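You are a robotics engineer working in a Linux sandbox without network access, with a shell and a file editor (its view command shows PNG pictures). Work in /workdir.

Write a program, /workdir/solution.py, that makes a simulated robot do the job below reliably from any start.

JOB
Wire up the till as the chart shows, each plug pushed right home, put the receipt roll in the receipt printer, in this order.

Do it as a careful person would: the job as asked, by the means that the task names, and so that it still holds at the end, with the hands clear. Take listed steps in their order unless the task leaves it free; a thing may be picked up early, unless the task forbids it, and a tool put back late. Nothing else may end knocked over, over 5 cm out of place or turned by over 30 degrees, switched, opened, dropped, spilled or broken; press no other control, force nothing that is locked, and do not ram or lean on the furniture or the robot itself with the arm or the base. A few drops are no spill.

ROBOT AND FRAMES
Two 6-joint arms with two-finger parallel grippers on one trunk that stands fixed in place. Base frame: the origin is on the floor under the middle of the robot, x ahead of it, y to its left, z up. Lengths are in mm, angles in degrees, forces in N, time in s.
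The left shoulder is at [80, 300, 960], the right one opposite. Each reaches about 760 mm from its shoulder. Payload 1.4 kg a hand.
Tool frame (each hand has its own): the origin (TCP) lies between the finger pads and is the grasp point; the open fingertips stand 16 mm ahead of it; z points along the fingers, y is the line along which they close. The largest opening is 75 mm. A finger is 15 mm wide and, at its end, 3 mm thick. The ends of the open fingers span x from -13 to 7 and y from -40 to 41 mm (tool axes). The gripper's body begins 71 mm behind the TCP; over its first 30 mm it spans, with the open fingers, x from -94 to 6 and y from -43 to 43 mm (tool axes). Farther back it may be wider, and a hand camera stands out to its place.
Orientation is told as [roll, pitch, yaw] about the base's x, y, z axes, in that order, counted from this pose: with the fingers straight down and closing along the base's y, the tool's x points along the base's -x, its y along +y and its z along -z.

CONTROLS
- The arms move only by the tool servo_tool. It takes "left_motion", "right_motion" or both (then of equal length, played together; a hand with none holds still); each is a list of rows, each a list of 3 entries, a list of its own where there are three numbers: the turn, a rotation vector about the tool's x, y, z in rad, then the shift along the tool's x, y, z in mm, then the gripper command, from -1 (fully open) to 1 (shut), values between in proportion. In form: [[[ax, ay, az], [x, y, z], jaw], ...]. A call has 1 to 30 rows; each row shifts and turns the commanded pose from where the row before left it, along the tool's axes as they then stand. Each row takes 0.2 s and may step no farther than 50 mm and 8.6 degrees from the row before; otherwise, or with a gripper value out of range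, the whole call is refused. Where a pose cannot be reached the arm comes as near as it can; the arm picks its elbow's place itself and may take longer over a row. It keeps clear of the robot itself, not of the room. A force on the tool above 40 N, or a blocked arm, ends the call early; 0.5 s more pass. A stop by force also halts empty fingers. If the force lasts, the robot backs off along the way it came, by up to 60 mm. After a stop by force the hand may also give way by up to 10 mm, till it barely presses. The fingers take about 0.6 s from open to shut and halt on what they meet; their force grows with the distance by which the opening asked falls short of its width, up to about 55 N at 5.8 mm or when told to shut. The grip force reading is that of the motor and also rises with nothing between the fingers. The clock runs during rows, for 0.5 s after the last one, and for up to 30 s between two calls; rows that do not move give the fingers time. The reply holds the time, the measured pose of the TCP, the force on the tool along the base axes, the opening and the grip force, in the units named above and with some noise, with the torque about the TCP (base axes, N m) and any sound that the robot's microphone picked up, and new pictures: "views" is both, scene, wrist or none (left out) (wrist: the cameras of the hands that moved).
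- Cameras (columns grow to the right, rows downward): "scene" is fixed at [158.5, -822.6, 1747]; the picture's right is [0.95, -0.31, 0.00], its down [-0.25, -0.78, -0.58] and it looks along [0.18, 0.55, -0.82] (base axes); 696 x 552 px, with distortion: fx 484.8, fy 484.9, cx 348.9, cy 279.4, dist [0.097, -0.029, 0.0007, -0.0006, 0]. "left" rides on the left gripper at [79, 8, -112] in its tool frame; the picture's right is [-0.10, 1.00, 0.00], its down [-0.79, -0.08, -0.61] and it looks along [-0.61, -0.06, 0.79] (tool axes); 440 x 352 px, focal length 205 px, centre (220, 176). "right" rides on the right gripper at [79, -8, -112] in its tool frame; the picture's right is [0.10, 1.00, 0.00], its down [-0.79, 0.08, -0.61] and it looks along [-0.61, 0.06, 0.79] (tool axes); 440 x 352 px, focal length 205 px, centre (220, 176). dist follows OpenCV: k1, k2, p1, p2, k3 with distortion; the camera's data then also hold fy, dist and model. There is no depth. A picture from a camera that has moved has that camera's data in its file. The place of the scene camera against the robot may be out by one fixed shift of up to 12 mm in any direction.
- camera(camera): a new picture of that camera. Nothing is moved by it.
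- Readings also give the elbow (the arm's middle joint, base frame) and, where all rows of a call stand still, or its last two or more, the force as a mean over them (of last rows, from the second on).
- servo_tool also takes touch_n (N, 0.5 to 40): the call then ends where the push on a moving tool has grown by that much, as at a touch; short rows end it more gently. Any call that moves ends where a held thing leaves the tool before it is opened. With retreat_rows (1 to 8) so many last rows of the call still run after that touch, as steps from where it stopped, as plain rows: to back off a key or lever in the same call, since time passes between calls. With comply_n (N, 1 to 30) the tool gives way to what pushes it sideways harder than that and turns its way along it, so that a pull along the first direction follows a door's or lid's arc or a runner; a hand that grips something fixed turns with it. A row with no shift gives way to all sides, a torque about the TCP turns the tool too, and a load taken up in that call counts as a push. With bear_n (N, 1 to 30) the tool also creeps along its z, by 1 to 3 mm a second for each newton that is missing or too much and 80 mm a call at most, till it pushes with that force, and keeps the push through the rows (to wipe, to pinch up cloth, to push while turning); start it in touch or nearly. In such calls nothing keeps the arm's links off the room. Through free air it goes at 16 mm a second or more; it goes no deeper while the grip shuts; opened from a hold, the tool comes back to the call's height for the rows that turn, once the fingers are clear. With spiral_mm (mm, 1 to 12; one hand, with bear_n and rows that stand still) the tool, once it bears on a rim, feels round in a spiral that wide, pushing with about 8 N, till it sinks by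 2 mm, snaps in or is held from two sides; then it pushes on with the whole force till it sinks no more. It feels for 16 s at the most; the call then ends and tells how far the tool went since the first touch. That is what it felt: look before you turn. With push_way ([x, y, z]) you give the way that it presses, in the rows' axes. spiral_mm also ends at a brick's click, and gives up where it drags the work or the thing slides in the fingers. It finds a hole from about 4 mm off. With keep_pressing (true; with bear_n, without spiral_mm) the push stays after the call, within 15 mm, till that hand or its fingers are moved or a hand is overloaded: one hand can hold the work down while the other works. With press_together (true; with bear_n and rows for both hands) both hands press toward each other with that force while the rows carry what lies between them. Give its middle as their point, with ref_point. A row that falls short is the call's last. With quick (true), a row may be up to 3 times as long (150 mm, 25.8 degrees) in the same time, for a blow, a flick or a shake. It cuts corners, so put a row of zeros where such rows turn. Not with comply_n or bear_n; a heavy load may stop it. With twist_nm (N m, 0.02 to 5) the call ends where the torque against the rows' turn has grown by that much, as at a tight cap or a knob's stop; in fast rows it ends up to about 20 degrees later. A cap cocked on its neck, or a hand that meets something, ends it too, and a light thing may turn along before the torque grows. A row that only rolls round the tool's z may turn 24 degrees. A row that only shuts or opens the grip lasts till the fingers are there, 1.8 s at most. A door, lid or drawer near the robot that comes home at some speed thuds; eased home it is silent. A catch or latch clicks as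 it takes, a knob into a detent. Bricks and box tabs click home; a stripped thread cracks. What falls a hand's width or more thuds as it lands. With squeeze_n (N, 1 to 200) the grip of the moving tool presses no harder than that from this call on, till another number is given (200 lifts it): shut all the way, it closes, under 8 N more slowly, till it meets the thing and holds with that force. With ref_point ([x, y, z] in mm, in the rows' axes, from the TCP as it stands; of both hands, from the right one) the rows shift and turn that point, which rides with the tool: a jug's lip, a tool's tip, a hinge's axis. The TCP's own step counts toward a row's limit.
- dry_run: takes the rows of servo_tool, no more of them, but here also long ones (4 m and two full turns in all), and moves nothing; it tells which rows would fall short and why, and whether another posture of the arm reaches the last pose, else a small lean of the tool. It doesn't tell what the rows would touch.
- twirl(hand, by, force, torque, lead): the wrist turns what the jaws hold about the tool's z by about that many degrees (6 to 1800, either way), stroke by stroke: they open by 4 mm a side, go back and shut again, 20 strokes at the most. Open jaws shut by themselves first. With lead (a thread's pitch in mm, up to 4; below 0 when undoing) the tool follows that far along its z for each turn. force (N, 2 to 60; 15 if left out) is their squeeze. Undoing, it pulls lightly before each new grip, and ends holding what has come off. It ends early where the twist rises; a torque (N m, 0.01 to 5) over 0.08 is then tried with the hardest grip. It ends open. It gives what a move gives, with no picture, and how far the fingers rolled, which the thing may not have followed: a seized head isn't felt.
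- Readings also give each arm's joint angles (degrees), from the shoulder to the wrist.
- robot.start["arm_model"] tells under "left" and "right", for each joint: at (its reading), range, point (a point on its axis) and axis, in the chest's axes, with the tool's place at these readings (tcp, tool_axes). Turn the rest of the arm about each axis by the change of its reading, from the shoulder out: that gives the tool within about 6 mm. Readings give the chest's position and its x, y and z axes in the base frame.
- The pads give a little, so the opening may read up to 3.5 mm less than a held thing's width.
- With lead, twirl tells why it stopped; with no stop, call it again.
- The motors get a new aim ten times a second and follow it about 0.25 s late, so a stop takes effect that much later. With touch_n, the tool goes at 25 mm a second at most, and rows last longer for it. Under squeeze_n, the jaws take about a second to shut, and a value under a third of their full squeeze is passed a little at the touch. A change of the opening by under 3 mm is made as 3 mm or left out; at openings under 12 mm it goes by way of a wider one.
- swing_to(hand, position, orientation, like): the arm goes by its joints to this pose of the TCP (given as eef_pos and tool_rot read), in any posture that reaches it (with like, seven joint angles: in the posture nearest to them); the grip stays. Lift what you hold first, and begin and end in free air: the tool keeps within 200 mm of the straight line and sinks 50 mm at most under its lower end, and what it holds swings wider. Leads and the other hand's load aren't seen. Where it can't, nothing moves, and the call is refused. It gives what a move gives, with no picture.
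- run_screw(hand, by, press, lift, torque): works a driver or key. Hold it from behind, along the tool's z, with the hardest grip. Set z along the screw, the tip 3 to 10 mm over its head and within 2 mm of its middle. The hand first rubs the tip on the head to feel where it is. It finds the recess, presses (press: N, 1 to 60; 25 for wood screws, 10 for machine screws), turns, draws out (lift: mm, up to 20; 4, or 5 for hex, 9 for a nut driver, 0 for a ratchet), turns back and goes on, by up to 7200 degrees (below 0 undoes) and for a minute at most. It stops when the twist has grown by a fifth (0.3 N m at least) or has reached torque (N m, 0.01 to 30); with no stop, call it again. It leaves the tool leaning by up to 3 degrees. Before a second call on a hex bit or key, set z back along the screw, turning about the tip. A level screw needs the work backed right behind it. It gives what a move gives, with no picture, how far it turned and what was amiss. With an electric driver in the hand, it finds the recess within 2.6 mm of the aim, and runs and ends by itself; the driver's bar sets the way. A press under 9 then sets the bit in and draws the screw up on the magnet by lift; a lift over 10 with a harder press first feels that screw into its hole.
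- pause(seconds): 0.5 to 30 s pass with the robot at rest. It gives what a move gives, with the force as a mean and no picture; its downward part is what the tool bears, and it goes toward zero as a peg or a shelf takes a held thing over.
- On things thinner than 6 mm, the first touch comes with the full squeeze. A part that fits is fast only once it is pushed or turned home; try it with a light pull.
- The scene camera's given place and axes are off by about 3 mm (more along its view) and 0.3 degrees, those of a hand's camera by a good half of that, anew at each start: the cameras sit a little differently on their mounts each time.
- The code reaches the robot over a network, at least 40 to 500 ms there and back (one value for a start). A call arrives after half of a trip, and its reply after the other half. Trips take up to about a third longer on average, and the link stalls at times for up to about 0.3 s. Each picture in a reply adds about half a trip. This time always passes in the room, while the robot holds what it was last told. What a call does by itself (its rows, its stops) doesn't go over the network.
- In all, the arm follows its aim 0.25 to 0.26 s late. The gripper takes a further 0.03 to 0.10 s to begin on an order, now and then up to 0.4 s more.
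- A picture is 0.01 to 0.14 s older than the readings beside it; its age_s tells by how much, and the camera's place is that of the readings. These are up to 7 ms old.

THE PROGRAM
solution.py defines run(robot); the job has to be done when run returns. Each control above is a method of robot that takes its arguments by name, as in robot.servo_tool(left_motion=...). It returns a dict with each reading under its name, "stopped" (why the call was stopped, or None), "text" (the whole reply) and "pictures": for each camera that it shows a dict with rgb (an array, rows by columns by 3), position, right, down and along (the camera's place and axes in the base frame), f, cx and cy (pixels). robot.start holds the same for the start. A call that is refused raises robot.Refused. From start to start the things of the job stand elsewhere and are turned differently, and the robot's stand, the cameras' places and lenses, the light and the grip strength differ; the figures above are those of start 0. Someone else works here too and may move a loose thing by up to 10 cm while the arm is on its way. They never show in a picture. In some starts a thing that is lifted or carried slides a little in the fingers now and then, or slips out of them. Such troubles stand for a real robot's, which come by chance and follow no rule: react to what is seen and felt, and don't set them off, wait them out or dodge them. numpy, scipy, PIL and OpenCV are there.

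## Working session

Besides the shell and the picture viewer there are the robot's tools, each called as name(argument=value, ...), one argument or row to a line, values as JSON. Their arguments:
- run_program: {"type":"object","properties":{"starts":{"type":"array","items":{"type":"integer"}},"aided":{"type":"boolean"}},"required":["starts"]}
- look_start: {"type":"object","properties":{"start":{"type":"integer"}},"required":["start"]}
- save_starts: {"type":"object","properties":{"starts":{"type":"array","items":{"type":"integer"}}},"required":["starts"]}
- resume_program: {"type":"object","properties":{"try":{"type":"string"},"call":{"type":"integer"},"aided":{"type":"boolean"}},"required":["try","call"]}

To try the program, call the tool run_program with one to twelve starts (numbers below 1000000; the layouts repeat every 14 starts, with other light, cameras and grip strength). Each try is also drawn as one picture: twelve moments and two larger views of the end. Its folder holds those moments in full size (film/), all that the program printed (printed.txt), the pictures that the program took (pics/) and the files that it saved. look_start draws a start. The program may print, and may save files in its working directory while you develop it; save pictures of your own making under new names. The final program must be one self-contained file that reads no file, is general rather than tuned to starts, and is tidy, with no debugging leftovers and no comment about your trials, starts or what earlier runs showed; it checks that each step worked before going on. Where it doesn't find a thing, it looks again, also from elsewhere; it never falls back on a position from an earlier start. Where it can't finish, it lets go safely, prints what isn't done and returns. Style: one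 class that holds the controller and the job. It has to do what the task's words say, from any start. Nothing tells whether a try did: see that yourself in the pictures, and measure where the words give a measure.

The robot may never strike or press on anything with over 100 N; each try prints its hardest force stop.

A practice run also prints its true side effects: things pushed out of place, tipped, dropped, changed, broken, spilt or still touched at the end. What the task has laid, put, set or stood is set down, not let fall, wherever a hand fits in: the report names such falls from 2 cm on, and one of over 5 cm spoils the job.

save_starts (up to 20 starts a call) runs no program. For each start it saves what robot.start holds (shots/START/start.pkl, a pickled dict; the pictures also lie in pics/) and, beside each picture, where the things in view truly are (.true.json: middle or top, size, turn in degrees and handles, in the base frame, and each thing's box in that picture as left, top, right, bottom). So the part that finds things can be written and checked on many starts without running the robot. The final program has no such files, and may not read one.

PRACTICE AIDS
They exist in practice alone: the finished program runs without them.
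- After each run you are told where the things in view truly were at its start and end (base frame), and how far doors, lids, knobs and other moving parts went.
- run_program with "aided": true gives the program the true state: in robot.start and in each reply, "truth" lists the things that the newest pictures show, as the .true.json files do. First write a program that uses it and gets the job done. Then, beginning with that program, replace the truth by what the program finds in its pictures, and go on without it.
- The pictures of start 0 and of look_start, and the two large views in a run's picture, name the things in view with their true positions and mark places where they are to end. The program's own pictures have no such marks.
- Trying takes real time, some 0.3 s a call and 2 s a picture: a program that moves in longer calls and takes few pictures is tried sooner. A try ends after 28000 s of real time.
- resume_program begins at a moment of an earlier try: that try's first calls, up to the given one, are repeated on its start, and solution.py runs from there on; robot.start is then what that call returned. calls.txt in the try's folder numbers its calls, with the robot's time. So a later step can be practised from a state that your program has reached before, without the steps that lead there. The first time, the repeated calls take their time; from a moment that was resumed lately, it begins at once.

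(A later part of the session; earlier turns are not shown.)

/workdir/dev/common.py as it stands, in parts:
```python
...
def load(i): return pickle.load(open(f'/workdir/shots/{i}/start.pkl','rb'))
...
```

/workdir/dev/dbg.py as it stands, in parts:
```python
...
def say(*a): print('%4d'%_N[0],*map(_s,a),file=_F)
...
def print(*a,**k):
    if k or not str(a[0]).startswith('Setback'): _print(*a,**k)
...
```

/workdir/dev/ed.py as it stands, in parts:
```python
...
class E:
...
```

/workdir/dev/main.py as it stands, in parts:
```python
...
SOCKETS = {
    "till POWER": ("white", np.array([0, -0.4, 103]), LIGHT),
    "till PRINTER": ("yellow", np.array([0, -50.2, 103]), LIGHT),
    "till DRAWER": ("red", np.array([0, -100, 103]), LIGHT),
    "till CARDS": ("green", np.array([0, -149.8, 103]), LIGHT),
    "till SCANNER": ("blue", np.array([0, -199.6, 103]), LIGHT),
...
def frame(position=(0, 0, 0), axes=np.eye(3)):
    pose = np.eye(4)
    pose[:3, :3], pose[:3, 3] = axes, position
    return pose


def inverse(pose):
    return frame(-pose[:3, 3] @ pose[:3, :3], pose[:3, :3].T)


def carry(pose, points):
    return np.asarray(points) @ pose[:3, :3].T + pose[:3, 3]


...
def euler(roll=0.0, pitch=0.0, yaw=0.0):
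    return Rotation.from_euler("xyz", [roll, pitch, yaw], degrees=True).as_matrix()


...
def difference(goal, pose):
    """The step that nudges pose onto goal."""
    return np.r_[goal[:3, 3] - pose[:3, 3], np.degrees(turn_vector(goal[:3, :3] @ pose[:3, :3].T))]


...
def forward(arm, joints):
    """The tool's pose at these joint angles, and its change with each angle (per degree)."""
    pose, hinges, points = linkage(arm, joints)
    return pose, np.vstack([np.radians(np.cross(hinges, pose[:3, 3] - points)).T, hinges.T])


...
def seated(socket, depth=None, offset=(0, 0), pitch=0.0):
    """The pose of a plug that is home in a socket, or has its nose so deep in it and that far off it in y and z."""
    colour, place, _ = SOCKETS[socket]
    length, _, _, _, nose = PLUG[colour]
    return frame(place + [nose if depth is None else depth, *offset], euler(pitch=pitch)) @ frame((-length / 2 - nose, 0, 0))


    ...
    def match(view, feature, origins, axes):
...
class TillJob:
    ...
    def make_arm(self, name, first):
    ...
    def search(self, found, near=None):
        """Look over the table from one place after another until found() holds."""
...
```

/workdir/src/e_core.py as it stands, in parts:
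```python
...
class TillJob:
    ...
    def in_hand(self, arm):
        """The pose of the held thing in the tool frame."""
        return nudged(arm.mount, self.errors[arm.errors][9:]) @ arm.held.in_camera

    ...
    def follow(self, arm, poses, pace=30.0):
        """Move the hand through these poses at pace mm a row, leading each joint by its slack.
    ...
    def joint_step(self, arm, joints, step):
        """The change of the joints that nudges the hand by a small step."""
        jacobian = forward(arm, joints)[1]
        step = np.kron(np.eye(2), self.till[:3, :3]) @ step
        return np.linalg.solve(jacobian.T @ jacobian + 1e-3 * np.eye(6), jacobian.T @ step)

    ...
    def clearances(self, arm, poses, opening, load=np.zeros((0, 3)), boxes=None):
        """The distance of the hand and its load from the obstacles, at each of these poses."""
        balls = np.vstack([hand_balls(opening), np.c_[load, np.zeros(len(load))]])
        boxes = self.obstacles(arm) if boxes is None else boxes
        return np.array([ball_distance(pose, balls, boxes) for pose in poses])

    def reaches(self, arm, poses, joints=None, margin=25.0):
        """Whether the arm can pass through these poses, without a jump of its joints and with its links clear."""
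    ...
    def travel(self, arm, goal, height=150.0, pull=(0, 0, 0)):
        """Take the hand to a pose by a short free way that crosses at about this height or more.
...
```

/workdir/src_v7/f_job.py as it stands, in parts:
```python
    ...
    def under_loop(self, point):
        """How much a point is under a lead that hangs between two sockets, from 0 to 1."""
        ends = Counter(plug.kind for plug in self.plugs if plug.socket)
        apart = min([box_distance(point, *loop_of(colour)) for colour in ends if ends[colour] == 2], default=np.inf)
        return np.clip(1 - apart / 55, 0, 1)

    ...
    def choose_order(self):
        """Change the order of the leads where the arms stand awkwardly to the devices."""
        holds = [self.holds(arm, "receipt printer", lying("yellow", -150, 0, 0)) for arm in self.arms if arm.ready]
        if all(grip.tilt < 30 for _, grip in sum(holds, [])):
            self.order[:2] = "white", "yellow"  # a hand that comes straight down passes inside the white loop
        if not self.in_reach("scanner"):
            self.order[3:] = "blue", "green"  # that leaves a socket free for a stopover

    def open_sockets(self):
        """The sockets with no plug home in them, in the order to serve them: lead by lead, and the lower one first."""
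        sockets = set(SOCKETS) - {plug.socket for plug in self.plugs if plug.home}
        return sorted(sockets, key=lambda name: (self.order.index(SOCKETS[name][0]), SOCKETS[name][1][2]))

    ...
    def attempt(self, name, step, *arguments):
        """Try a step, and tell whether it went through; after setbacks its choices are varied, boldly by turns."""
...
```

```bash
cd /workdir; python - <<'E'
import pickle,numpy as np
np.set_printoptions(precision=1,suppress=True,linewidth=200)
L=pickle.load(open('/workdir/runs/047_start9/log.pkl','rb'))
for k,a,r in L:
    if k=='drive' and a['n'] in (27,29,36,37,49,51,58,59,70,71,72,73): print(a['n'],a['rows'],'aim',a['a'],'q-aim',a['q']-a['a'],F)
    if k in('view','drive','start'): continue
    F=r.get('left_force')
E
sed -n 13,32p runs/047_start9/dbg.txt | cut -c1-110; python - <<'E'
import glob,re,collections
C=collections.Counter()
for f in glob.glob('/workdir/runs/0[34][0-9]_start*/dbg.txt'):
    run=f.split('/')[3]; st=int(re.search(r'start(\d+)',f)[1])
    if int(run[:3])<36 or st%14==9: continue
    kind=None
    for l in open(f):
        m=re.search(r'WORK .* : (.) (\w+) ',l)
        if m: kind=m[2]
        m=re.search(r'LAY \((\S+) (\S+) \S+ / (\S+)\) \[(.*)\]',l)
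        if m: C[kind,int(m[4].split(',')[-1])*(1 if float(m[3])<0 else -1)]+=1
print(sorted(C.items()))
E
```

```text
27 8 aim [ 18.1  77.8  40.3  10.5  68.8 -21.7] q-aim [-0.3 -2.1  0.6  1.  -0.5  0.8] [-15.4, 4.1, 2.4]
29 8 aim [ 18.1  77.8  40.3  10.5  68.8 -21.7] q-aim [-0.3 -3.3  1.7 -1.4 -0.6  0.6] [1.8, -0.4, 1.5]
36 8 aim [ 18.1  78.1  39.5  11.   68.4 -22.1] q-aim [-0.3 -4.7  3.5 -2.4 -0.8  0.8] [-14.3, 4.8, 2.3]
37 0 aim [ 18.1  79.1  38.5  12.   68.5 -22. ] q-aim [-0.3 -5.5  4.  -3.1 -0.5  0.7] [-10.4, 3.1, 2.2]
49 8 aim [ 20.7  75.   47.8   2.3  80.4 -10.2] q-aim [-0.4 -1.9  0.5  0.8 -0.5  0.9] [-11.2, 3.6, 3.1]
51 8 aim [ 20.6  75.   47.8   2.3  80.4 -10.2] q-aim [-0.3 -3.6  2.2 -1.2 -0.4  0.9] [-14.2, 5.8, 2.9]
58 8 aim [ 20.7  75.   48.    2.1  80.4 -10.1] q-aim [-0.2 -3.2  2.6 -1.1 -0.7  0.8] [-8.0, 2.9, 2.8]
59 0 aim [ 20.7  76.   47.    3.1  80.4 -10.1] q-aim [-0.2 -4.2  3.7 -2.3 -0.4  0.6] [-9.5, 3.0, 2.3]
70 0 aim [ 18.4  74.2  45.3  10.2  67.9 -21. ] q-aim [-0.3 -1.7  0.4  0.5  0.6  0.7] [-4.4, 2.2, 2.0]
71 8 aim [ 18.6  78.4  40.4   8.9  69.  -21.3] q-aim [-0.4 -1.7  1.7  0.  -0.6  0.7] [-14.9, 5.2, 3.3]
72 8 aim [ 18.6  78.4  40.4   8.9  69.  -21.3] q-aim [-0.4 -2.1  2.6 -0.5 -0.7  0.7] [-14.9, 5.1, 3.1]
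73 0 aim [ 18.5  78.6  40.2   9.   69.  -21.4] q-aim [-0.3 -1.8  2.1 -0.4 -0.5  0.7] [-8.5, 2.8, 2.8]
  20 WORK cash drawer : l red (-70 -458 6 / -89) (t48.5 l0 k0 r22 s-10 u0)
  22   look l marks 0 [-71.1 -424.1 84.0 -0.1 -48.4 -88.4] corr [0.2 -0.5 0.2]
  26   look l marks 0 [-69.5 -446.6 32.3 -0.2 -48.3 -90.8] corr [-0.0 0.0 -0.1]
  33   look l marks 0 [-67.4 -453.4 58.2 1.9 -50.8 -93.1] corr [-0.1 0.1 -0.2]
  38 SETBACK cash drawer : the fingers missed a red plug [0.0, 2.4]
  42   look l marks 2 [-133.3 -303.2 176.0 0.5 -42.7 -67.9] corr [1.0 2.3 -0.6]
  42   table r(-70 -462 5 / -88)1.0 b(-177 -521 7 / -100)1.0 g(-148 -409 6 / -85)0.9 r(-69 -108 6 / 90)0.9 b(-
  42 WORK cash drawer : l red (-70 -462 5 / -88) (t48.5 l0 k12 r22 s-3 u0)
  44   look l marks 1 [-74.8 -441.5 117.4 0.6 -52.0 -76.2] corr [-3.2 -0.5 3.3]
  48   look l marks 1 [-70.0 -449.8 40.4 0.3 -49.0 -77.0] corr [2.3 1.8 0.6]
  55   look l marks 1 [-69.3 -457.3 53.9 0.6 -51.0 -77.5] corr [1.0 1.0 0.3]
  60 SETBACK cash drawer : the fingers missed a red plug [0.0, 2.4]
  64   look l marks 2 [-135.8 -300.0 166.9 -0.0 -41.6 -67.3] corr [0.4 0.6 -0.2]
  64   table r(-71 -462 6 / -85)1.0 g(-148 -410 6 / -84)1.0 b(-178 -522 7 / -100)1.0 r(-69 -108 6 / 90)0.8 b(-
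  64 WORK cash drawer : l red (-71 -462 6 / -85) (t48.5 l0 k0 r22 s-7 u0)
  66   look l marks 1 [-74.6 -434.7 106.0 1.7 -50.9 -86.8] corr [-2.0 -0.8 0.5]
  70   look l marks 1 [-73.1 -442.9 35.1 -0.6 -48.0 -89.8] corr [1.6 2.5 0.2]
  74   picked w 14.90 prior [8.7 -0.0 -10.4 -0.0 2.4 0.0]
  74 LAY (-110 -374 7 / -70) [421, 0, -40, -50]
  80   look l marks 7 [-80.5 -159.7 53.7 0.2 -48.7 -0.3] corr [-0.2 -0.9 3.4] held 0.85 [8.5 -1.5 -9.5 0.0 2.9
[(('blue', -25), 8), (('blue', 0), 41), (('blue', 20), 5), (('green', 0), 14), (('green', 20), 36), (('red', 20), 49), (('red', 45), 8), (('white', 0), 35), (('white', 20), 19), (('white', 45), 5), (('yellow', -50), 15), (('yellow', -25), 17), (('yellow', 0), 11), (('yellow', 45), 9)]
```

```bash
cd /workdir; python - <<'E'
import pickle,numpy as np,sys
sys.path.insert(0,'dev')
from main import *
np.set_printoptions(precision=1,suppress=True,linewidth=200)
L=pickle.load(open('/workdir/runs/047_start9/log.pkl','rb'))
s=L[0][2]; j=TillJob.__new__(TillJob); j.robot=SimpleNamespace(start=s); arm=j.make_arm('left',6)
t=0
for k,a,r in L:
    if k=='drive' and 43<=a['n']<=64 and a['arm']=='left':
        A=forward(arm,a['a'])[0]; Q=forward(arm,a['q'])[0]
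        print(a['n'],a['rows'],'dt %.1f'%dt,'q',a['q'],'tcp',Q[:3,3],'q-aim',difference(Q,A),R['left_moment'],R['left_force'])
    if k in('view','drive','start'): continue
    R=r; dt=r['time']-t; t=r['time']
E
```

```text
43 9 dt 5.2 q [20.2 57.2 59.6  5.3 81.  -8.1] tcp [679.1  50.4 882.3] q-aim [ 6.7 -2.7 46.  -1.8 -4.3  0.7] [0.01, 0.13, 0.09] [-0.6, -0.3, 2.7]
44 0 dt 0.9 q [20.2 57.1 59.7  5.2 81.  -8.1] tcp [679.   50.6 882.1] q-aim [ 6.1 -2.3 41.7 -1.6 -3.8  0.7] [0.04, 0.1, 0.1] [1.3, -0.6, 3.1]
45 6 dt 2.9 q [20.2 67.1 51.8  4.1 80.2 -9.4] tcp [693.9  43.5 830. ] q-aim [ 5.2 -1.5 31.1 -1.3 -3.5  0.8] [-0.05, -0.03, 0.13] [-14.0, 4.3, 1.2]
46 8 dt 2.9 q [20.3 68.5 51.2  4.1 80.  -9.4] tcp [692.7  42.4 818.9] q-aim [ 6.6 -2.7 36.1 -1.9 -2.6 -0.1] [-0.06, 0.12, -0.04] [-4.1, 1.6, 3.5]
47 8 dt 3.0 q [20.2 69.8 51.   4.5 79.9 -9.3] tcp [689.6  44.8 804.1] q-aim [ 3.5 -0.3 21.3 -1.5 -1.1 -0. ] [-0.09, 0.09, -0.04] [-8.6, 4.2, 2.8]
48 0 dt 0.9 q [20.2 69.7 51.1  4.5 80.  -9.3] tcp [689.6  44.8 804.1] q-aim [ 3.7 -0.3 18.8 -1.3 -0.9  0.1] [-0.08, 0.11, 0.01] [-8.1, 3.6, 2.0]
49 8 dt 3.1 q [20.3 73.1 48.4  3.1 79.8 -9.3] tcp [694.9  41.6 788.8] q-aim [ 1.9  2.  16.2 -1.1 -0.   0.4] [-0.03, 0.09, -0.04] [-11.2, 3.6, 3.1]
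50 8 dt 2.9 q [20.3 72.3 49.5  1.6 80.  -9.3] tcp [696.4  41.  793.7] q-aim [ 3.3  1.4 21.  -1.4 -1.1  0.5] [0.0, 0.14, -0.02] [-9.4, 4.1, 3.0]
51 8 dt 2.9 q [20.3 71.4 50.   1.1 80.  -9.3] tcp [698.1  39.9 802.3] q-aim [ 5.   0.1 29.6 -1.7 -2.   0.5] [-0.04, 0.09, -0.04] [-14.2, 5.8, 2.9]
52 2 dt 1.9 q [20.4 67.5 51.8  2.8 79.8 -9.3] tcp [695.7  40.  830. ] q-aim [ 3.7  3.3  7.3 -1.1 -2.3  1.4] [-0.06, -0.08, 0.05] [2.4, -1.1, -2.4]
53 8 dt 2.9 q [20.4 68.1 52.2  2.8 80.  -9.3] tcp [692.8  40.9 820.3] q-aim [ 6.9 -1.8 37.9 -2.2 -3.2  0.4] [-0.05, 0.13, -0.03] [-6.2, 2.8, 2.7]
54 8 dt 2.9 q [20.4 69.2 50.4  3.5 79.7 -9.2] tcp [694.8  39.4 818.2] q-aim [ 8.9 -3.4 35.8 -2.4 -3.   0.2] [-0.05, 0.13, 0.01] [-1.8, 1.8, 2.5]
55 0 dt 0.9 q [20.4 69.2 50.5  3.5 79.7 -9.2] tcp [694.7  39.4 818. ] q-aim [ 5.9 -1.8 26.3 -1.9 -1.8  0.1] [-0.04, 0.12, -0.02] [-1.7, 0.3, 2.3]
56 8 dt 3.1 q [20.5 72.7 49.4  2.2 79.7 -9.3] tcp [693.   39.4 788.3] q-aim [ 0.2  0.5 15.9 -1.2 -0.1  0.2] [-0.06, 0.15, -0.01] [-8.8, 4.2, 1.8]
57 8 dt 2.9 q [20.5 72.2 51.   0.8 79.8 -9.4] tcp [691.9  40.1 787. ] q-aim [-0.9  1.2 14.6 -1.2 -0.5  0.2] [-0.07, 0.1, 0.0] [-9.0, 4.4, 2.0]
58 8 dt 2.9 q [20.5 71.7 50.7  0.9 79.7 -9.3] tcp [694.3  39.  794.6] q-aim [ 1.5 -0.2 22.1 -1.5 -1.1  0.1] [-0.05, 0.07, -0.02] [-8.0, 2.9, 2.8]
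59 0 dt 3.9 q [20.5 71.7 50.8  0.8 80.  -9.5] tcp [694.6  39.3 794.3] q-aim [ 3.6 -0.3 29.2 -1.6 -2.3  0.2] [-0.02, 0.07, 0.01] [-9.5, 3.0, 2.3]
60 0 dt 2.0 q [20.5 71.8 50.7  0.8 80.  -9.5] tcp [694.6  39.2 794.2] q-aim [ 3.6 -0.4 29.1 -1.6 -2.3  0.2] [-0.03, 0.08, 0.0] [-9.6, 3.3, 3.1]
61 0 dt 2.1 q [20.5 71.8 50.6  0.8 80.  -9.6] tcp [694.8  39.1 794.3] q-aim [ 3.8 -0.5 29.2 -1.6 -2.3  0.2] [0.04, 0.03, -0.01] [-10.0, 5.1, 3.2]
62 6 dt 2.7 q [20.2 58.5 63.8 -1.4 79.8 -9.7] tcp [678.3  49.2 857.5] q-aim [-2.6 -2.2 -6.6 -0.6 -1.   0.6] [-0.03, -0.09, 0.08] [5.8, -2.4, -3.3]
63 9 dt 4.8 q [22.1 23.3 99.1  9.4 88.5 -1.6] tcp [533.8 103.5 928.1] q-aim [ 4.6 -0.   1.8 -1.  -2.2 -0.7] [-0.05, -0.03, -0.1] [6.8, -2.2, -0.1]
64 0 dt 0.9 q [22.1 23.3 99.2  9.4 88.5 -1.6] tcp [533.7 103.5 928. ] q-aim [ 4.5 -0.   1.7 -1.  -2.2 -0.7] [-0.04, -0.07, -0.11] [7.9, -2.3, -0.4]Traceback (most recent call last):
  File "<stdin>", line 13, in <module>
KeyError: 'time'
```

```bash
cd /workdir; cat > dev/lays3.py <<'E'
import glob,re,sys,collections
C=collections.defaultdict(list)
for f in sorted(glob.glob('/workdir/runs/0[2-9][0-9]_start*/dbg.txt')):
    run=f.split('/')[3]; st=int(re.search(r'start(\d+)',f)[1])
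    if int(run[:3])<int(sys.argv[1]) or (st%14==9)!=(sys.argv[2]=='9'): continue
    L=open(f).read().split('\n'); kind=None
    for i,l in enumerate(L):
        m=re.search(r'WORK .* : (.) (\w+) ',l)
        if m: kind,arm=m[2],m[1]
        m=re.search(r'LAY \((\S+) (\S+) \S+ / (\S+)\) \[(.*)\]',l)
        if m and kind in sys.argv[3]:
            home=None; res=None
            for n,k in enumerate(L[i+1:]):
                if 'HOME' in k and not home: home=k.split('HOME ')[1]; continue
                if 'WORK' in k and not home: break
                if home and 'WORK' in k and kind in k:
                    r=re.search(r'\((\S+) (\S+) (\S+) / (\S+)\)(\S*)',k)
                    nx=[a for a in L[i+n+2:i+n+12] if 'SETBACK' in a or 'picked' in a][:1]
                    res='anew' if float(r[3])>25 else 'side' if re.match(r'R-?[6-9]\d',r[5]) or (nx and 'another face' in nx[0]) else 'tip' if nx and 'tipped' in nx[0] else 'miss' if nx and 'SETBACK' in nx[0] else 'ok'; break
            if home and res:
                yaw=int(m[4].split(',')[-1])*(1 if float(m[3])<0 else -1)
                C[kind,'up' if home.startswith('till') else 'low','L' if float(m[3])>0 else 'R',yaw].append(res)
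for k in sorted(C): print(*k,dict(collections.Counter(C[k])))
E
python dev/lays3.py 27 n yellow,red,green,blue; echo; python dev/lays3.py 31 9 yellow,red
```

```text
blue low R -25 {'ok': 10}
blue low R 0 {'ok': 44, 'tip': 2, 'side': 1, 'miss': 1}
blue low R 20 {'ok': 6}
green low R 0 {'ok': 17}
green low R 20 {'ok': 44, 'tip': 1}
red low R 20 {'ok': 48, 'side': 6, 'miss': 1, 'tip': 1}
red low R 45 {'ok': 9}
yellow low R -50 {'ok': 18}
yellow low R -25 {'ok': 19}
yellow low R 0 {'ok': 16, 'side': 1}
yellow low R 45 {'miss': 1, 'ok': 8}

red low R -50 {'ok': 29, 'side': 10, 'tip': 1, 'miss': 1}
red up R -50 {'side': 2}
red up R -25 {'side': 2}
yellow low R -25 {'ok': 28, 'miss': 1, 'side': 1}
```

```bash
cd /workdir; python - <<'E'
import sys; sys.path.insert(0,'dev')
from ed import E
with E('src/f_job.py') as e:
    e.r("""            cost = (abs(x + 135) / 8 + 5 * max(0, -170 - x) + 1.2 * slack + litter + 60 * self.under_loop(place[:3, 3])
                    + 150 * (side > 0) + 110 * ((first != socket) != (self.setbacks[plug.kind] > 1)))
            rated.append((cost, first, place))
        for _, first, far.pose in sorted(rated, key=lambda item: item[0]):""",
"""            cost = x + 185 if twists(first) else abs(x + 135) / 8 + 5 * max(0, -170 - x)
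            cost += 1.2 * slack + litter + 60 * self.under_loop(place[:3, 3]) + 150 * (side > 0)
            rated.append((cost + 110 * ((first != socket) != (self.setbacks[plug.kind] > 1)), first, side, place))
        for _, first, side, far.pose in sorted(rated, key=lambda item: item[0]):""")
    e.r("""                self.follow(arm, way[3:], 18)
                return first
        return socket
""","""                self.follow(arm, way[3:], 18)
                if twists(first) or (self.setbacks[plug.kind] and plug.kind != "white"):
                    self.untwist(arm, first, side)
                return first
        return socket

    def untwist(self, arm, socket, side):
        \"\"\"Stretch a lead that lies to this side, and roll it against its twist, so that its far plug falls flat.\"\"\"
        for roll in (52, 45, 38, 30):
            pose = seated(socket, -40, (-60 * side, 35)) @ frame(axes=euler(-roll * side)) @ inverse(self.in_hand(arm))
            if self.reaches(arm, [pose]) and self.clearances(arm, [pose], arm.width)[0] > 12:
                with suppress(Setback):
                    return self.travel(arm, pose, pose[2, 3] - 10)
""")
with E('src/e_core.py') as e:
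    e.r('''def tool_reading(''','''def twists(socket):
    """Whether a lead that comes down from this socket is apt to turn its other plug on its side."""
    return socket.startswith("till") and SOCKETS[socket][0] != "white"


def tool_reading(''')
    e.r("""            arm.aim = arm.aim - 0.5 * np.clip(self.joint_step(arm, joints, miss), -2, 2)
""","""            change = self.joint_step(arm, joints, miss)
            arm.aim = arm.aim - change / max(2, np.abs(change).max())
""")
E
cat > dev/x_lay9.py <<'E'
PAR=[(0,0)]; KIND='red'
def brief(j):
    r=j.robot.camera(camera='scene')
    T=r['truth']; T=T['things'] if isinstance(T,dict) else T
    T=sorted([t for t in T if t['name']==KIND+' plug'],key=lambda t:t['centre'][2])
    if not T or T[0]['centre'][2]>765: return '-'
    t=T[0]
    return '%d,%d/%d/%d'%(*carry(inverse(j.till),t['centre'])[:2],(t['yaw']+45+180)%360-180,t['foot_top_z'][1]-740)
_lw=TillJob.laying_way
def laying_way(self,arm,socket,place):
    kind=arm.held.kind
    if PAR[0][0]: arm.held.kind='green'
    try: return _lw(self,arm,socket,place)
    finally: arm.held.kind=kind
TillJob.laying_way=laying_way
def experiment(j):
    j.attempt("till", j.find_till)
    j.choose_order()
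    j.attempt("search", j.search, lambda: len(j.plugs) == len(SOCKETS))
    pars=[(0,0),(0,1),(1,1),(1,0),(0,0),(0,1),(1,1)]
    j.order=['red','blue','green','yellow','white']
    while not [p for p in j.plugs if p.kind==KIND and p.home]:
        so=j.open_sockets()[0]
        if j.setbacks[so]>6: return
        j.setbacks[so]+=0.1; j.attempt(so,j.work_on,so)
    for par in pars[1:]+[None]:
        fast=[p for p in j.plugs if p.kind==KIND and p.socket]
        if not fast: say('EXP lost'); return
        say('EXP',*PAR[0],fast[0].socket[:4],brief(j))
        if par:
            PAR[0]=par; j.setbacks[KIND]=par[1]
            for _ in range(2):
                if j.attempt('x',j.lay_anew,fast[0]): break
                if not fast[0].socket: break
E
./build.sh x_lay9.py
```

```text
(no output)
```

run_program(
  starts=[247,23,233,9,37],
  aided=true,
)

```text
start 247: the program ran to its end; ended at 637 s after 235 calls; force stops 0; side effects: none; picture: runs/048_start247/film.png
truly, at the start (base frame, mm): white lead middle [303.0, 418.0, 744.0]; white plug middle [393.0, 269.0, 746.0], turned -146.0 degrees; white plug middle [222.0, 572.0, 746.0], turned 30.0 degrees; yellow lead middle [284.0, 453.0, 743.0]; yellow plug middle [433.0, 362.0, 747.0], turned -122.0 degrees; yellow plug middle [136.0, 546.0, 747.0], turned 55.0 degrees; red lead middle [571.0, 170.0, 743.0]; red plug middle [447.0, 295.0, 747.0], turned 45.0 degrees; red plug middle [694.0, 46.0, 747.0], turned -135.0 degrees; green lead middle [472.0, 138.0, 743.0]; green plug middle [339.0, 250.0, 745.0], turned 50.0 degrees; green plug middle [605.0, 27.0, 745.0], turned -130.0 degrees; blue lead middle [573.0, 72.0, 743.0]; blue plug middle [471.0, 214.0, 745.0], turned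 34.0 degrees; blue plug middle [664.0, -74.0, 745.0], turned -146.0 degrees; receipt roll middle [159.0, 619.0, 769.0], turned 45.0 degrees
truly, at the end (base frame, mm): white lead middle [303.0, 418.0, 744.0]; white plug middle [393.0, 269.0, 746.0], turned -146.0 degrees; white plug middle [222.0, 572.0, 746.0], turned 30.0 degrees; yellow lead middle [284.0, 453.0, 743.0]; yellow plug middle [433.0, 362.0, 747.0], turned -122.0 degrees; yellow plug middle [136.0, 546.0, 747.0], turned 55.0 degrees; red lead middle [529.0, 157.0, 752.0]; red plug middle [650.0, 41.0, 747.0], turned -120.0 degrees; red plug middle [524.0, 297.0, 780.0], turned -45.0 degrees; green lead middle [458.0, 130.0, 743.0]; green plug middle [597.0, 34.0, 745.0], turned -128.0 degrees; blue lead middle [573.0, 75.0, 743.0]; blue plug middle [468.0, 216.0, 745.0], turned 38.0 degrees; blue plug middle [663.0, -73.0, 745.0], turned -147.0 degrees; receipt roll middle [159.0, 619.0, 769.0], turned 45.0 degrees; receipt printer top [368.0, 552.0, 780.0], turned -45.0 degrees

start 23: the program ran to its end; ended at 690 s after 245 calls; force stops 0; side effects: none; picture: runs/048_start23/film.png
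truly, at the start (base frame, mm): white lead middle [303.0, 418.0, 744.0]; white plug middle [393.0, 269.0, 746.0], turned -146.0 degrees; white plug middle [222.0, 572.0, 746.0], turned 30.0 degrees; yellow lead middle [284.0, 453.0, 743.0]; yellow plug middle [433.0, 362.0, 747.0], turned -122.0 degrees; yellow plug middle [136.0, 546.0, 747.0], turned 55.0 degrees; red lead middle [571.0, 170.0, 743.0]; red plug middle [447.0, 295.0, 747.0], turned 45.0 degrees; red plug middle [694.0, 46.0, 747.0], turned -135.0 degrees; green lead middle [472.0, 138.0, 743.0]; green plug middle [339.0, 250.0, 745.0], turned 50.0 degrees; green plug middle [605.0, 27.0, 745.0], turned -130.0 degrees; blue lead middle [573.0, 72.0, 743.0]; blue plug middle [471.0, 214.0, 745.0], turned 34.0 degrees; blue plug middle [664.0, -74.0, 745.0], turned -146.0 degrees; receipt roll middle [159.0, 619.0, 769.0], turned 45.0 degrees
truly, at the end (base frame, mm): white lead middle [303.0, 418.0, 744.0]; white plug middle [393.0, 269.0, 746.0], turned -146.0 degrees; yellow lead middle [284.0, 453.0, 743.0]; yellow plug middle [433.0, 362.0, 747.0], turned -122.0 degrees; yellow plug middle [136.0, 546.0, 747.0], turned 55.0 degrees; red lead middle [541.0, 158.0, 753.0]; red plug middle [660.0, 33.0, 748.0], turned -118.0 degrees; red plug middle [524.0, 297.0, 780.0], turned -45.0 degrees; green lead middle [466.0, 132.0, 743.0]; green plug middle [339.0, 250.0, 745.0], turned 48.0 degrees; green plug middle [604.0, 25.0, 745.0], turned -126.0 degrees; blue lead middle [565.0, 65.0, 743.0]; blue plug middle [426.0, 168.0, 745.0], turned 61.0 degrees; blue plug middle [664.0, -74.0, 745.0], turned -146.0 degrees; receipt printer top [368.0, 552.0, 780.0], turned -45.0 degrees

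start 233: the program ran to its end; ended at 699 s after 236 calls; force stops 0; side effects: none; picture: runs/048_start233/film.png
truly, at the start (base frame, mm): white lead middle [303.0, 418.0, 744.0]; white plug middle [393.0, 269.0, 746.0], turned -146.0 degrees; white plug middle [222.0, 572.0, 746.0], turned 30.0 degrees; yellow lead middle [284.0, 453.0, 743.0]; yellow plug middle [433.0, 362.0, 747.0], turned -122.0 degrees; yellow plug middle [136.0, 546.0, 747.0], turned 55.0 degrees; red lead middle [571.0, 170.0, 743.0]; red plug middle [447.0, 295.0, 747.0], turned 45.0 degrees; red plug middle [694.0, 46.0, 747.0], turned -135.0 degrees; green lead middle [472.0, 138.0, 743.0]; green plug middle [339.0, 250.0, 745.0], turned 50.0 degrees; green plug middle [605.0, 27.0, 745.0], turned -130.0 degrees; blue lead middle [573.0, 72.0, 743.0]; blue plug middle [471.0, 214.0, 745.0], turned 34.0 degrees; blue plug middle [664.0, -74.0, 745.0], turned -146.0 degrees; receipt roll middle [159.0, 619.0, 769.0], turned 45.0 degrees
truly, at the end (base frame, mm): white lead middle [303.0, 418.0, 744.0]; white plug middle [393.0, 269.0, 746.0], turned -146.0 degrees; yellow lead middle [284.0, 453.0, 743.0]; yellow plug middle [433.0, 362.0, 747.0], turned -122.0 degrees; yellow plug middle [136.0, 546.0, 747.0], turned 55.0 degrees; red lead middle [500.0, 148.0, 750.0]; red plug middle [582.0, 0.0, 747.0], turned -131.0 degrees; red plug middle [524.0, 297.0, 780.0], turned -45.0 degrees; green lead middle [421.0, 144.0, 743.0]; green plug middle [316.0, 269.0, 745.0], turned 23.0 degrees; green plug middle [571.0, 61.0, 745.0], turned -114.0 degrees; blue lead middle [564.0, 60.0, 743.0]; blue plug middle [415.0, 144.0, 745.0], turned 70.0 degrees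; blue plug middle [662.0, -74.0, 745.0], turned -145.0 degrees; receipt printer top [368.0, 552.0, 780.0], turned -45.0 degrees

start 9: the program ran to its end; ended at 673 s after 245 calls; force stops 0; side effects: none; picture: runs/048_start9/film.png
truly, at the start (base frame, mm): white lead middle [303.0, 418.0, 744.0]; white plug middle [393.0, 269.0, 746.0], turned -146.0 degrees; white plug middle [222.0, 572.0, 746.0], turned 30.0 degrees; yellow lead middle [284.0, 453.0, 743.0]; yellow plug middle [433.0, 362.0, 747.0], turned -122.0 degrees; yellow plug middle [136.0, 546.0, 747.0], turned 55.0 degrees; red lead middle [571.0, 170.0, 743.0]; red plug middle [447.0, 295.0, 747.0], turned 45.0 degrees; red plug middle [694.0, 46.0, 747.0], turned -135.0 degrees; green lead middle [472.0, 138.0, 743.0]; green plug middle [339.0, 250.0, 745.0], turned 50.0 degrees; green plug middle [605.0, 27.0, 745.0], turned -130.0 degrees; blue lead middle [573.0, 72.0, 743.0]; blue plug middle [471.0, 214.0, 745.0], turned 34.0 degrees; blue plug middle [664.0, -74.0, 745.0], turned -146.0 degrees; receipt roll middle [159.0, 619.0, 769.0], turned 45.0 degrees
truly, at the end (base frame, mm): white lead middle [303.0, 418.0, 744.0]; white plug middle [393.0, 269.0, 746.0], turned -146.0 degrees; white plug middle [222.0, 572.0, 746.0], turned 30.0 degrees; yellow lead middle [284.0, 453.0, 743.0]; yellow plug middle [433.0, 362.0, 747.0], turned -122.0 degrees; yellow plug middle [136.0, 546.0, 747.0], turned 55.0 degrees; red lead middle [544.0, 155.0, 750.0]; red plug middle [657.0, 24.0, 747.0], turned -130.0 degrees; red plug middle [524.0, 297.0, 780.0], turned -45.0 degrees; green lead middle [466.0, 137.0, 743.0]; green plug middle [337.0, 251.0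, 745.0], turned 47.0 degrees; green plug middle [601.0, 30.0, 745.0], turned -127.0 degrees; blue lead middle [567.0, 69.0, 743.0]; blue plug middle [434.0, 181.0, 745.0], turned 60.0 degrees; blue plug middle [663.0, -73.0, 745.0], turned -146.0 degrees; receipt roll middle [159.0, 619.0, 769.0], turned 45.0 degrees

start 37: the program ran to its end; ended at 676 s after 238 calls; force stops 0; side effects: none; picture: runs/048_start37/film.png
truly, at the start (base frame, mm): white lead middle [303.0, 418.0, 744.0]; white plug middle [393.0, 269.0, 746.0], turned -146.0 degrees; yellow lead middle [284.0, 453.0, 743.0]; yellow plug middle [433.0, 362.0, 747.0], turned -122.0 degrees; yellow plug middle [136.0, 546.0, 747.0], turned 55.0 degrees; red lead middle [571.0, 170.0, 743.0]; red plug middle [447.0, 295.0, 747.0], turned 45.0 degrees; red plug middle [694.0, 46.0, 747.0], turned -135.0 degrees; green lead middle [472.0, 138.0, 743.0]; green plug middle [339.0, 250.0, 745.0], turned 50.0 degrees; green plug middle [605.0, 27.0, 745.0], turned -130.0 degrees; blue lead middle [573.0, 72.0, 743.0]; blue plug middle [471.0, 214.0, 745.0], turned 34.0 degrees; blue plug middle [664.0, -74.0, 745.0], turned -146.0 degrees; receipt roll middle [159.0, 619.0, 769.0], turned 45.0 degrees
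truly, at the end (base frame, mm): white lead middle [303.0, 418.0, 744.0]; white plug middle [393.0, 269.0, 746.0], turned -146.0 degrees; yellow lead middle [284.0, 453.0, 743.0]; yellow plug middle [433.0, 362.0, 747.0], turned -122.0 degrees; yellow plug middle [136.0, 546.0, 747.0], turned 55.0 degrees; red lead middle [535.0, 154.0, 752.0]; red plug middle [647.0, 23.0, 747.0], turned -127.0 degrees; red plug middle [524.0, 297.0, 780.0], turned -45.0 degrees; green lead middle [464.0, 139.0, 743.0]; green plug middle [336.0, 252.0, 745.0], turned 43.0 degrees; green plug middle [599.0, 33.0, 745.0], turned -132.0 degrees; blue lead middle [572.0, 74.0, 743.0]; blue plug middle [468.0, 216.0, 745.0], turned 37.0 degrees; blue plug middle [663.0, -73.0, 745.0], turned -146.0 degrees; receipt printer top [368.0, 552.0, 780.0], turned -45.0 degrees
```

```bash
cd /workdir; for s in 247 23 233 9 37; do echo == $s; grep -E "EXP|SETBACK" runs/048_start$s/dbg.txt | cut -c6-70 | sed -E 's/EXP //; s/cash //' | paste -sd'|' ; done
```

```text
== 247
0 0 -37,-410/-33/16|0 1 -100,-380/-52/14|1 1 -128,-399/-65/16|1 0 -131,-464/-89/14|0 0 -103,-456/-74/14|0 1 -124,-453/-83/14|1 1 -112,-454/-75/14
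== 23
0 0 -93,-435/-59/14|0 1 -184,-400/-71/14|1 1 -145,-398/-67/21|1 0 -137,-469/-87/18|0 0 -122,-470/-84/14|0 1 -112,-448/-79/14|1 1 -114,-468/-73/16
== 233
0 0 -104,-437/-64/14|0 1 -104,-433/-60/14|1 1 -121,-453/-73/14|1 0 -132,-462/-86/14|0 0 -128,-466/-66/16|0 1 -126,-446/-77/14|1 1 -191,-431/-86/14
== 9
0 0 -121,-449/-77/14|0 1 -111,-451/-65/14|1 1 -126,-456/-74/14|1 0 -144,-471/-89/18|0 0 -131,-472/-83/14|0 1 -132,-469/-81/14|1 1 -127,-471/-85/14
== 37
0 0 -96,-387/-46/14|0 1 -110,-432/-65/14|1 1 -125,-445/-75/14|1 0 -121,-464/-81/14|0 0 -138,-475/-83/15|0 1 -126,-458/-80/14|1 1 -131,-465/-82/14
```

```bash
cd /workdir && cat build.sh && ./build.sh none.py && wc -l solution.py src/*.py && python -c "import ast;ast.parse(open('solution.py').read())" && ls runs | tail -5
```

```text
#!/bin/bash
# build.sh [extra dev file]: src/*.py -> dev/main.py ; solution.py = main + dbg + extra ; "final" = main only
cd /workdir; cat src/*.py > dev/main.py
if [ "$1" = final ]; then cp dev/main.py solution.py; else cat dev/main.py dev/dbg.py dev/$1 > solution.py; fi
python -m py_compile solution.py
  2088 solution.py
   292 src/a_model.py
    90 src/b_scene.py
   148 src/c_marks.py
   220 src/d_plugs.py
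   424 src/e_core.py
   847 src/f_job.py
  4109 total
048_start23
048_start233
048_start247
048_start37
048_start9
```

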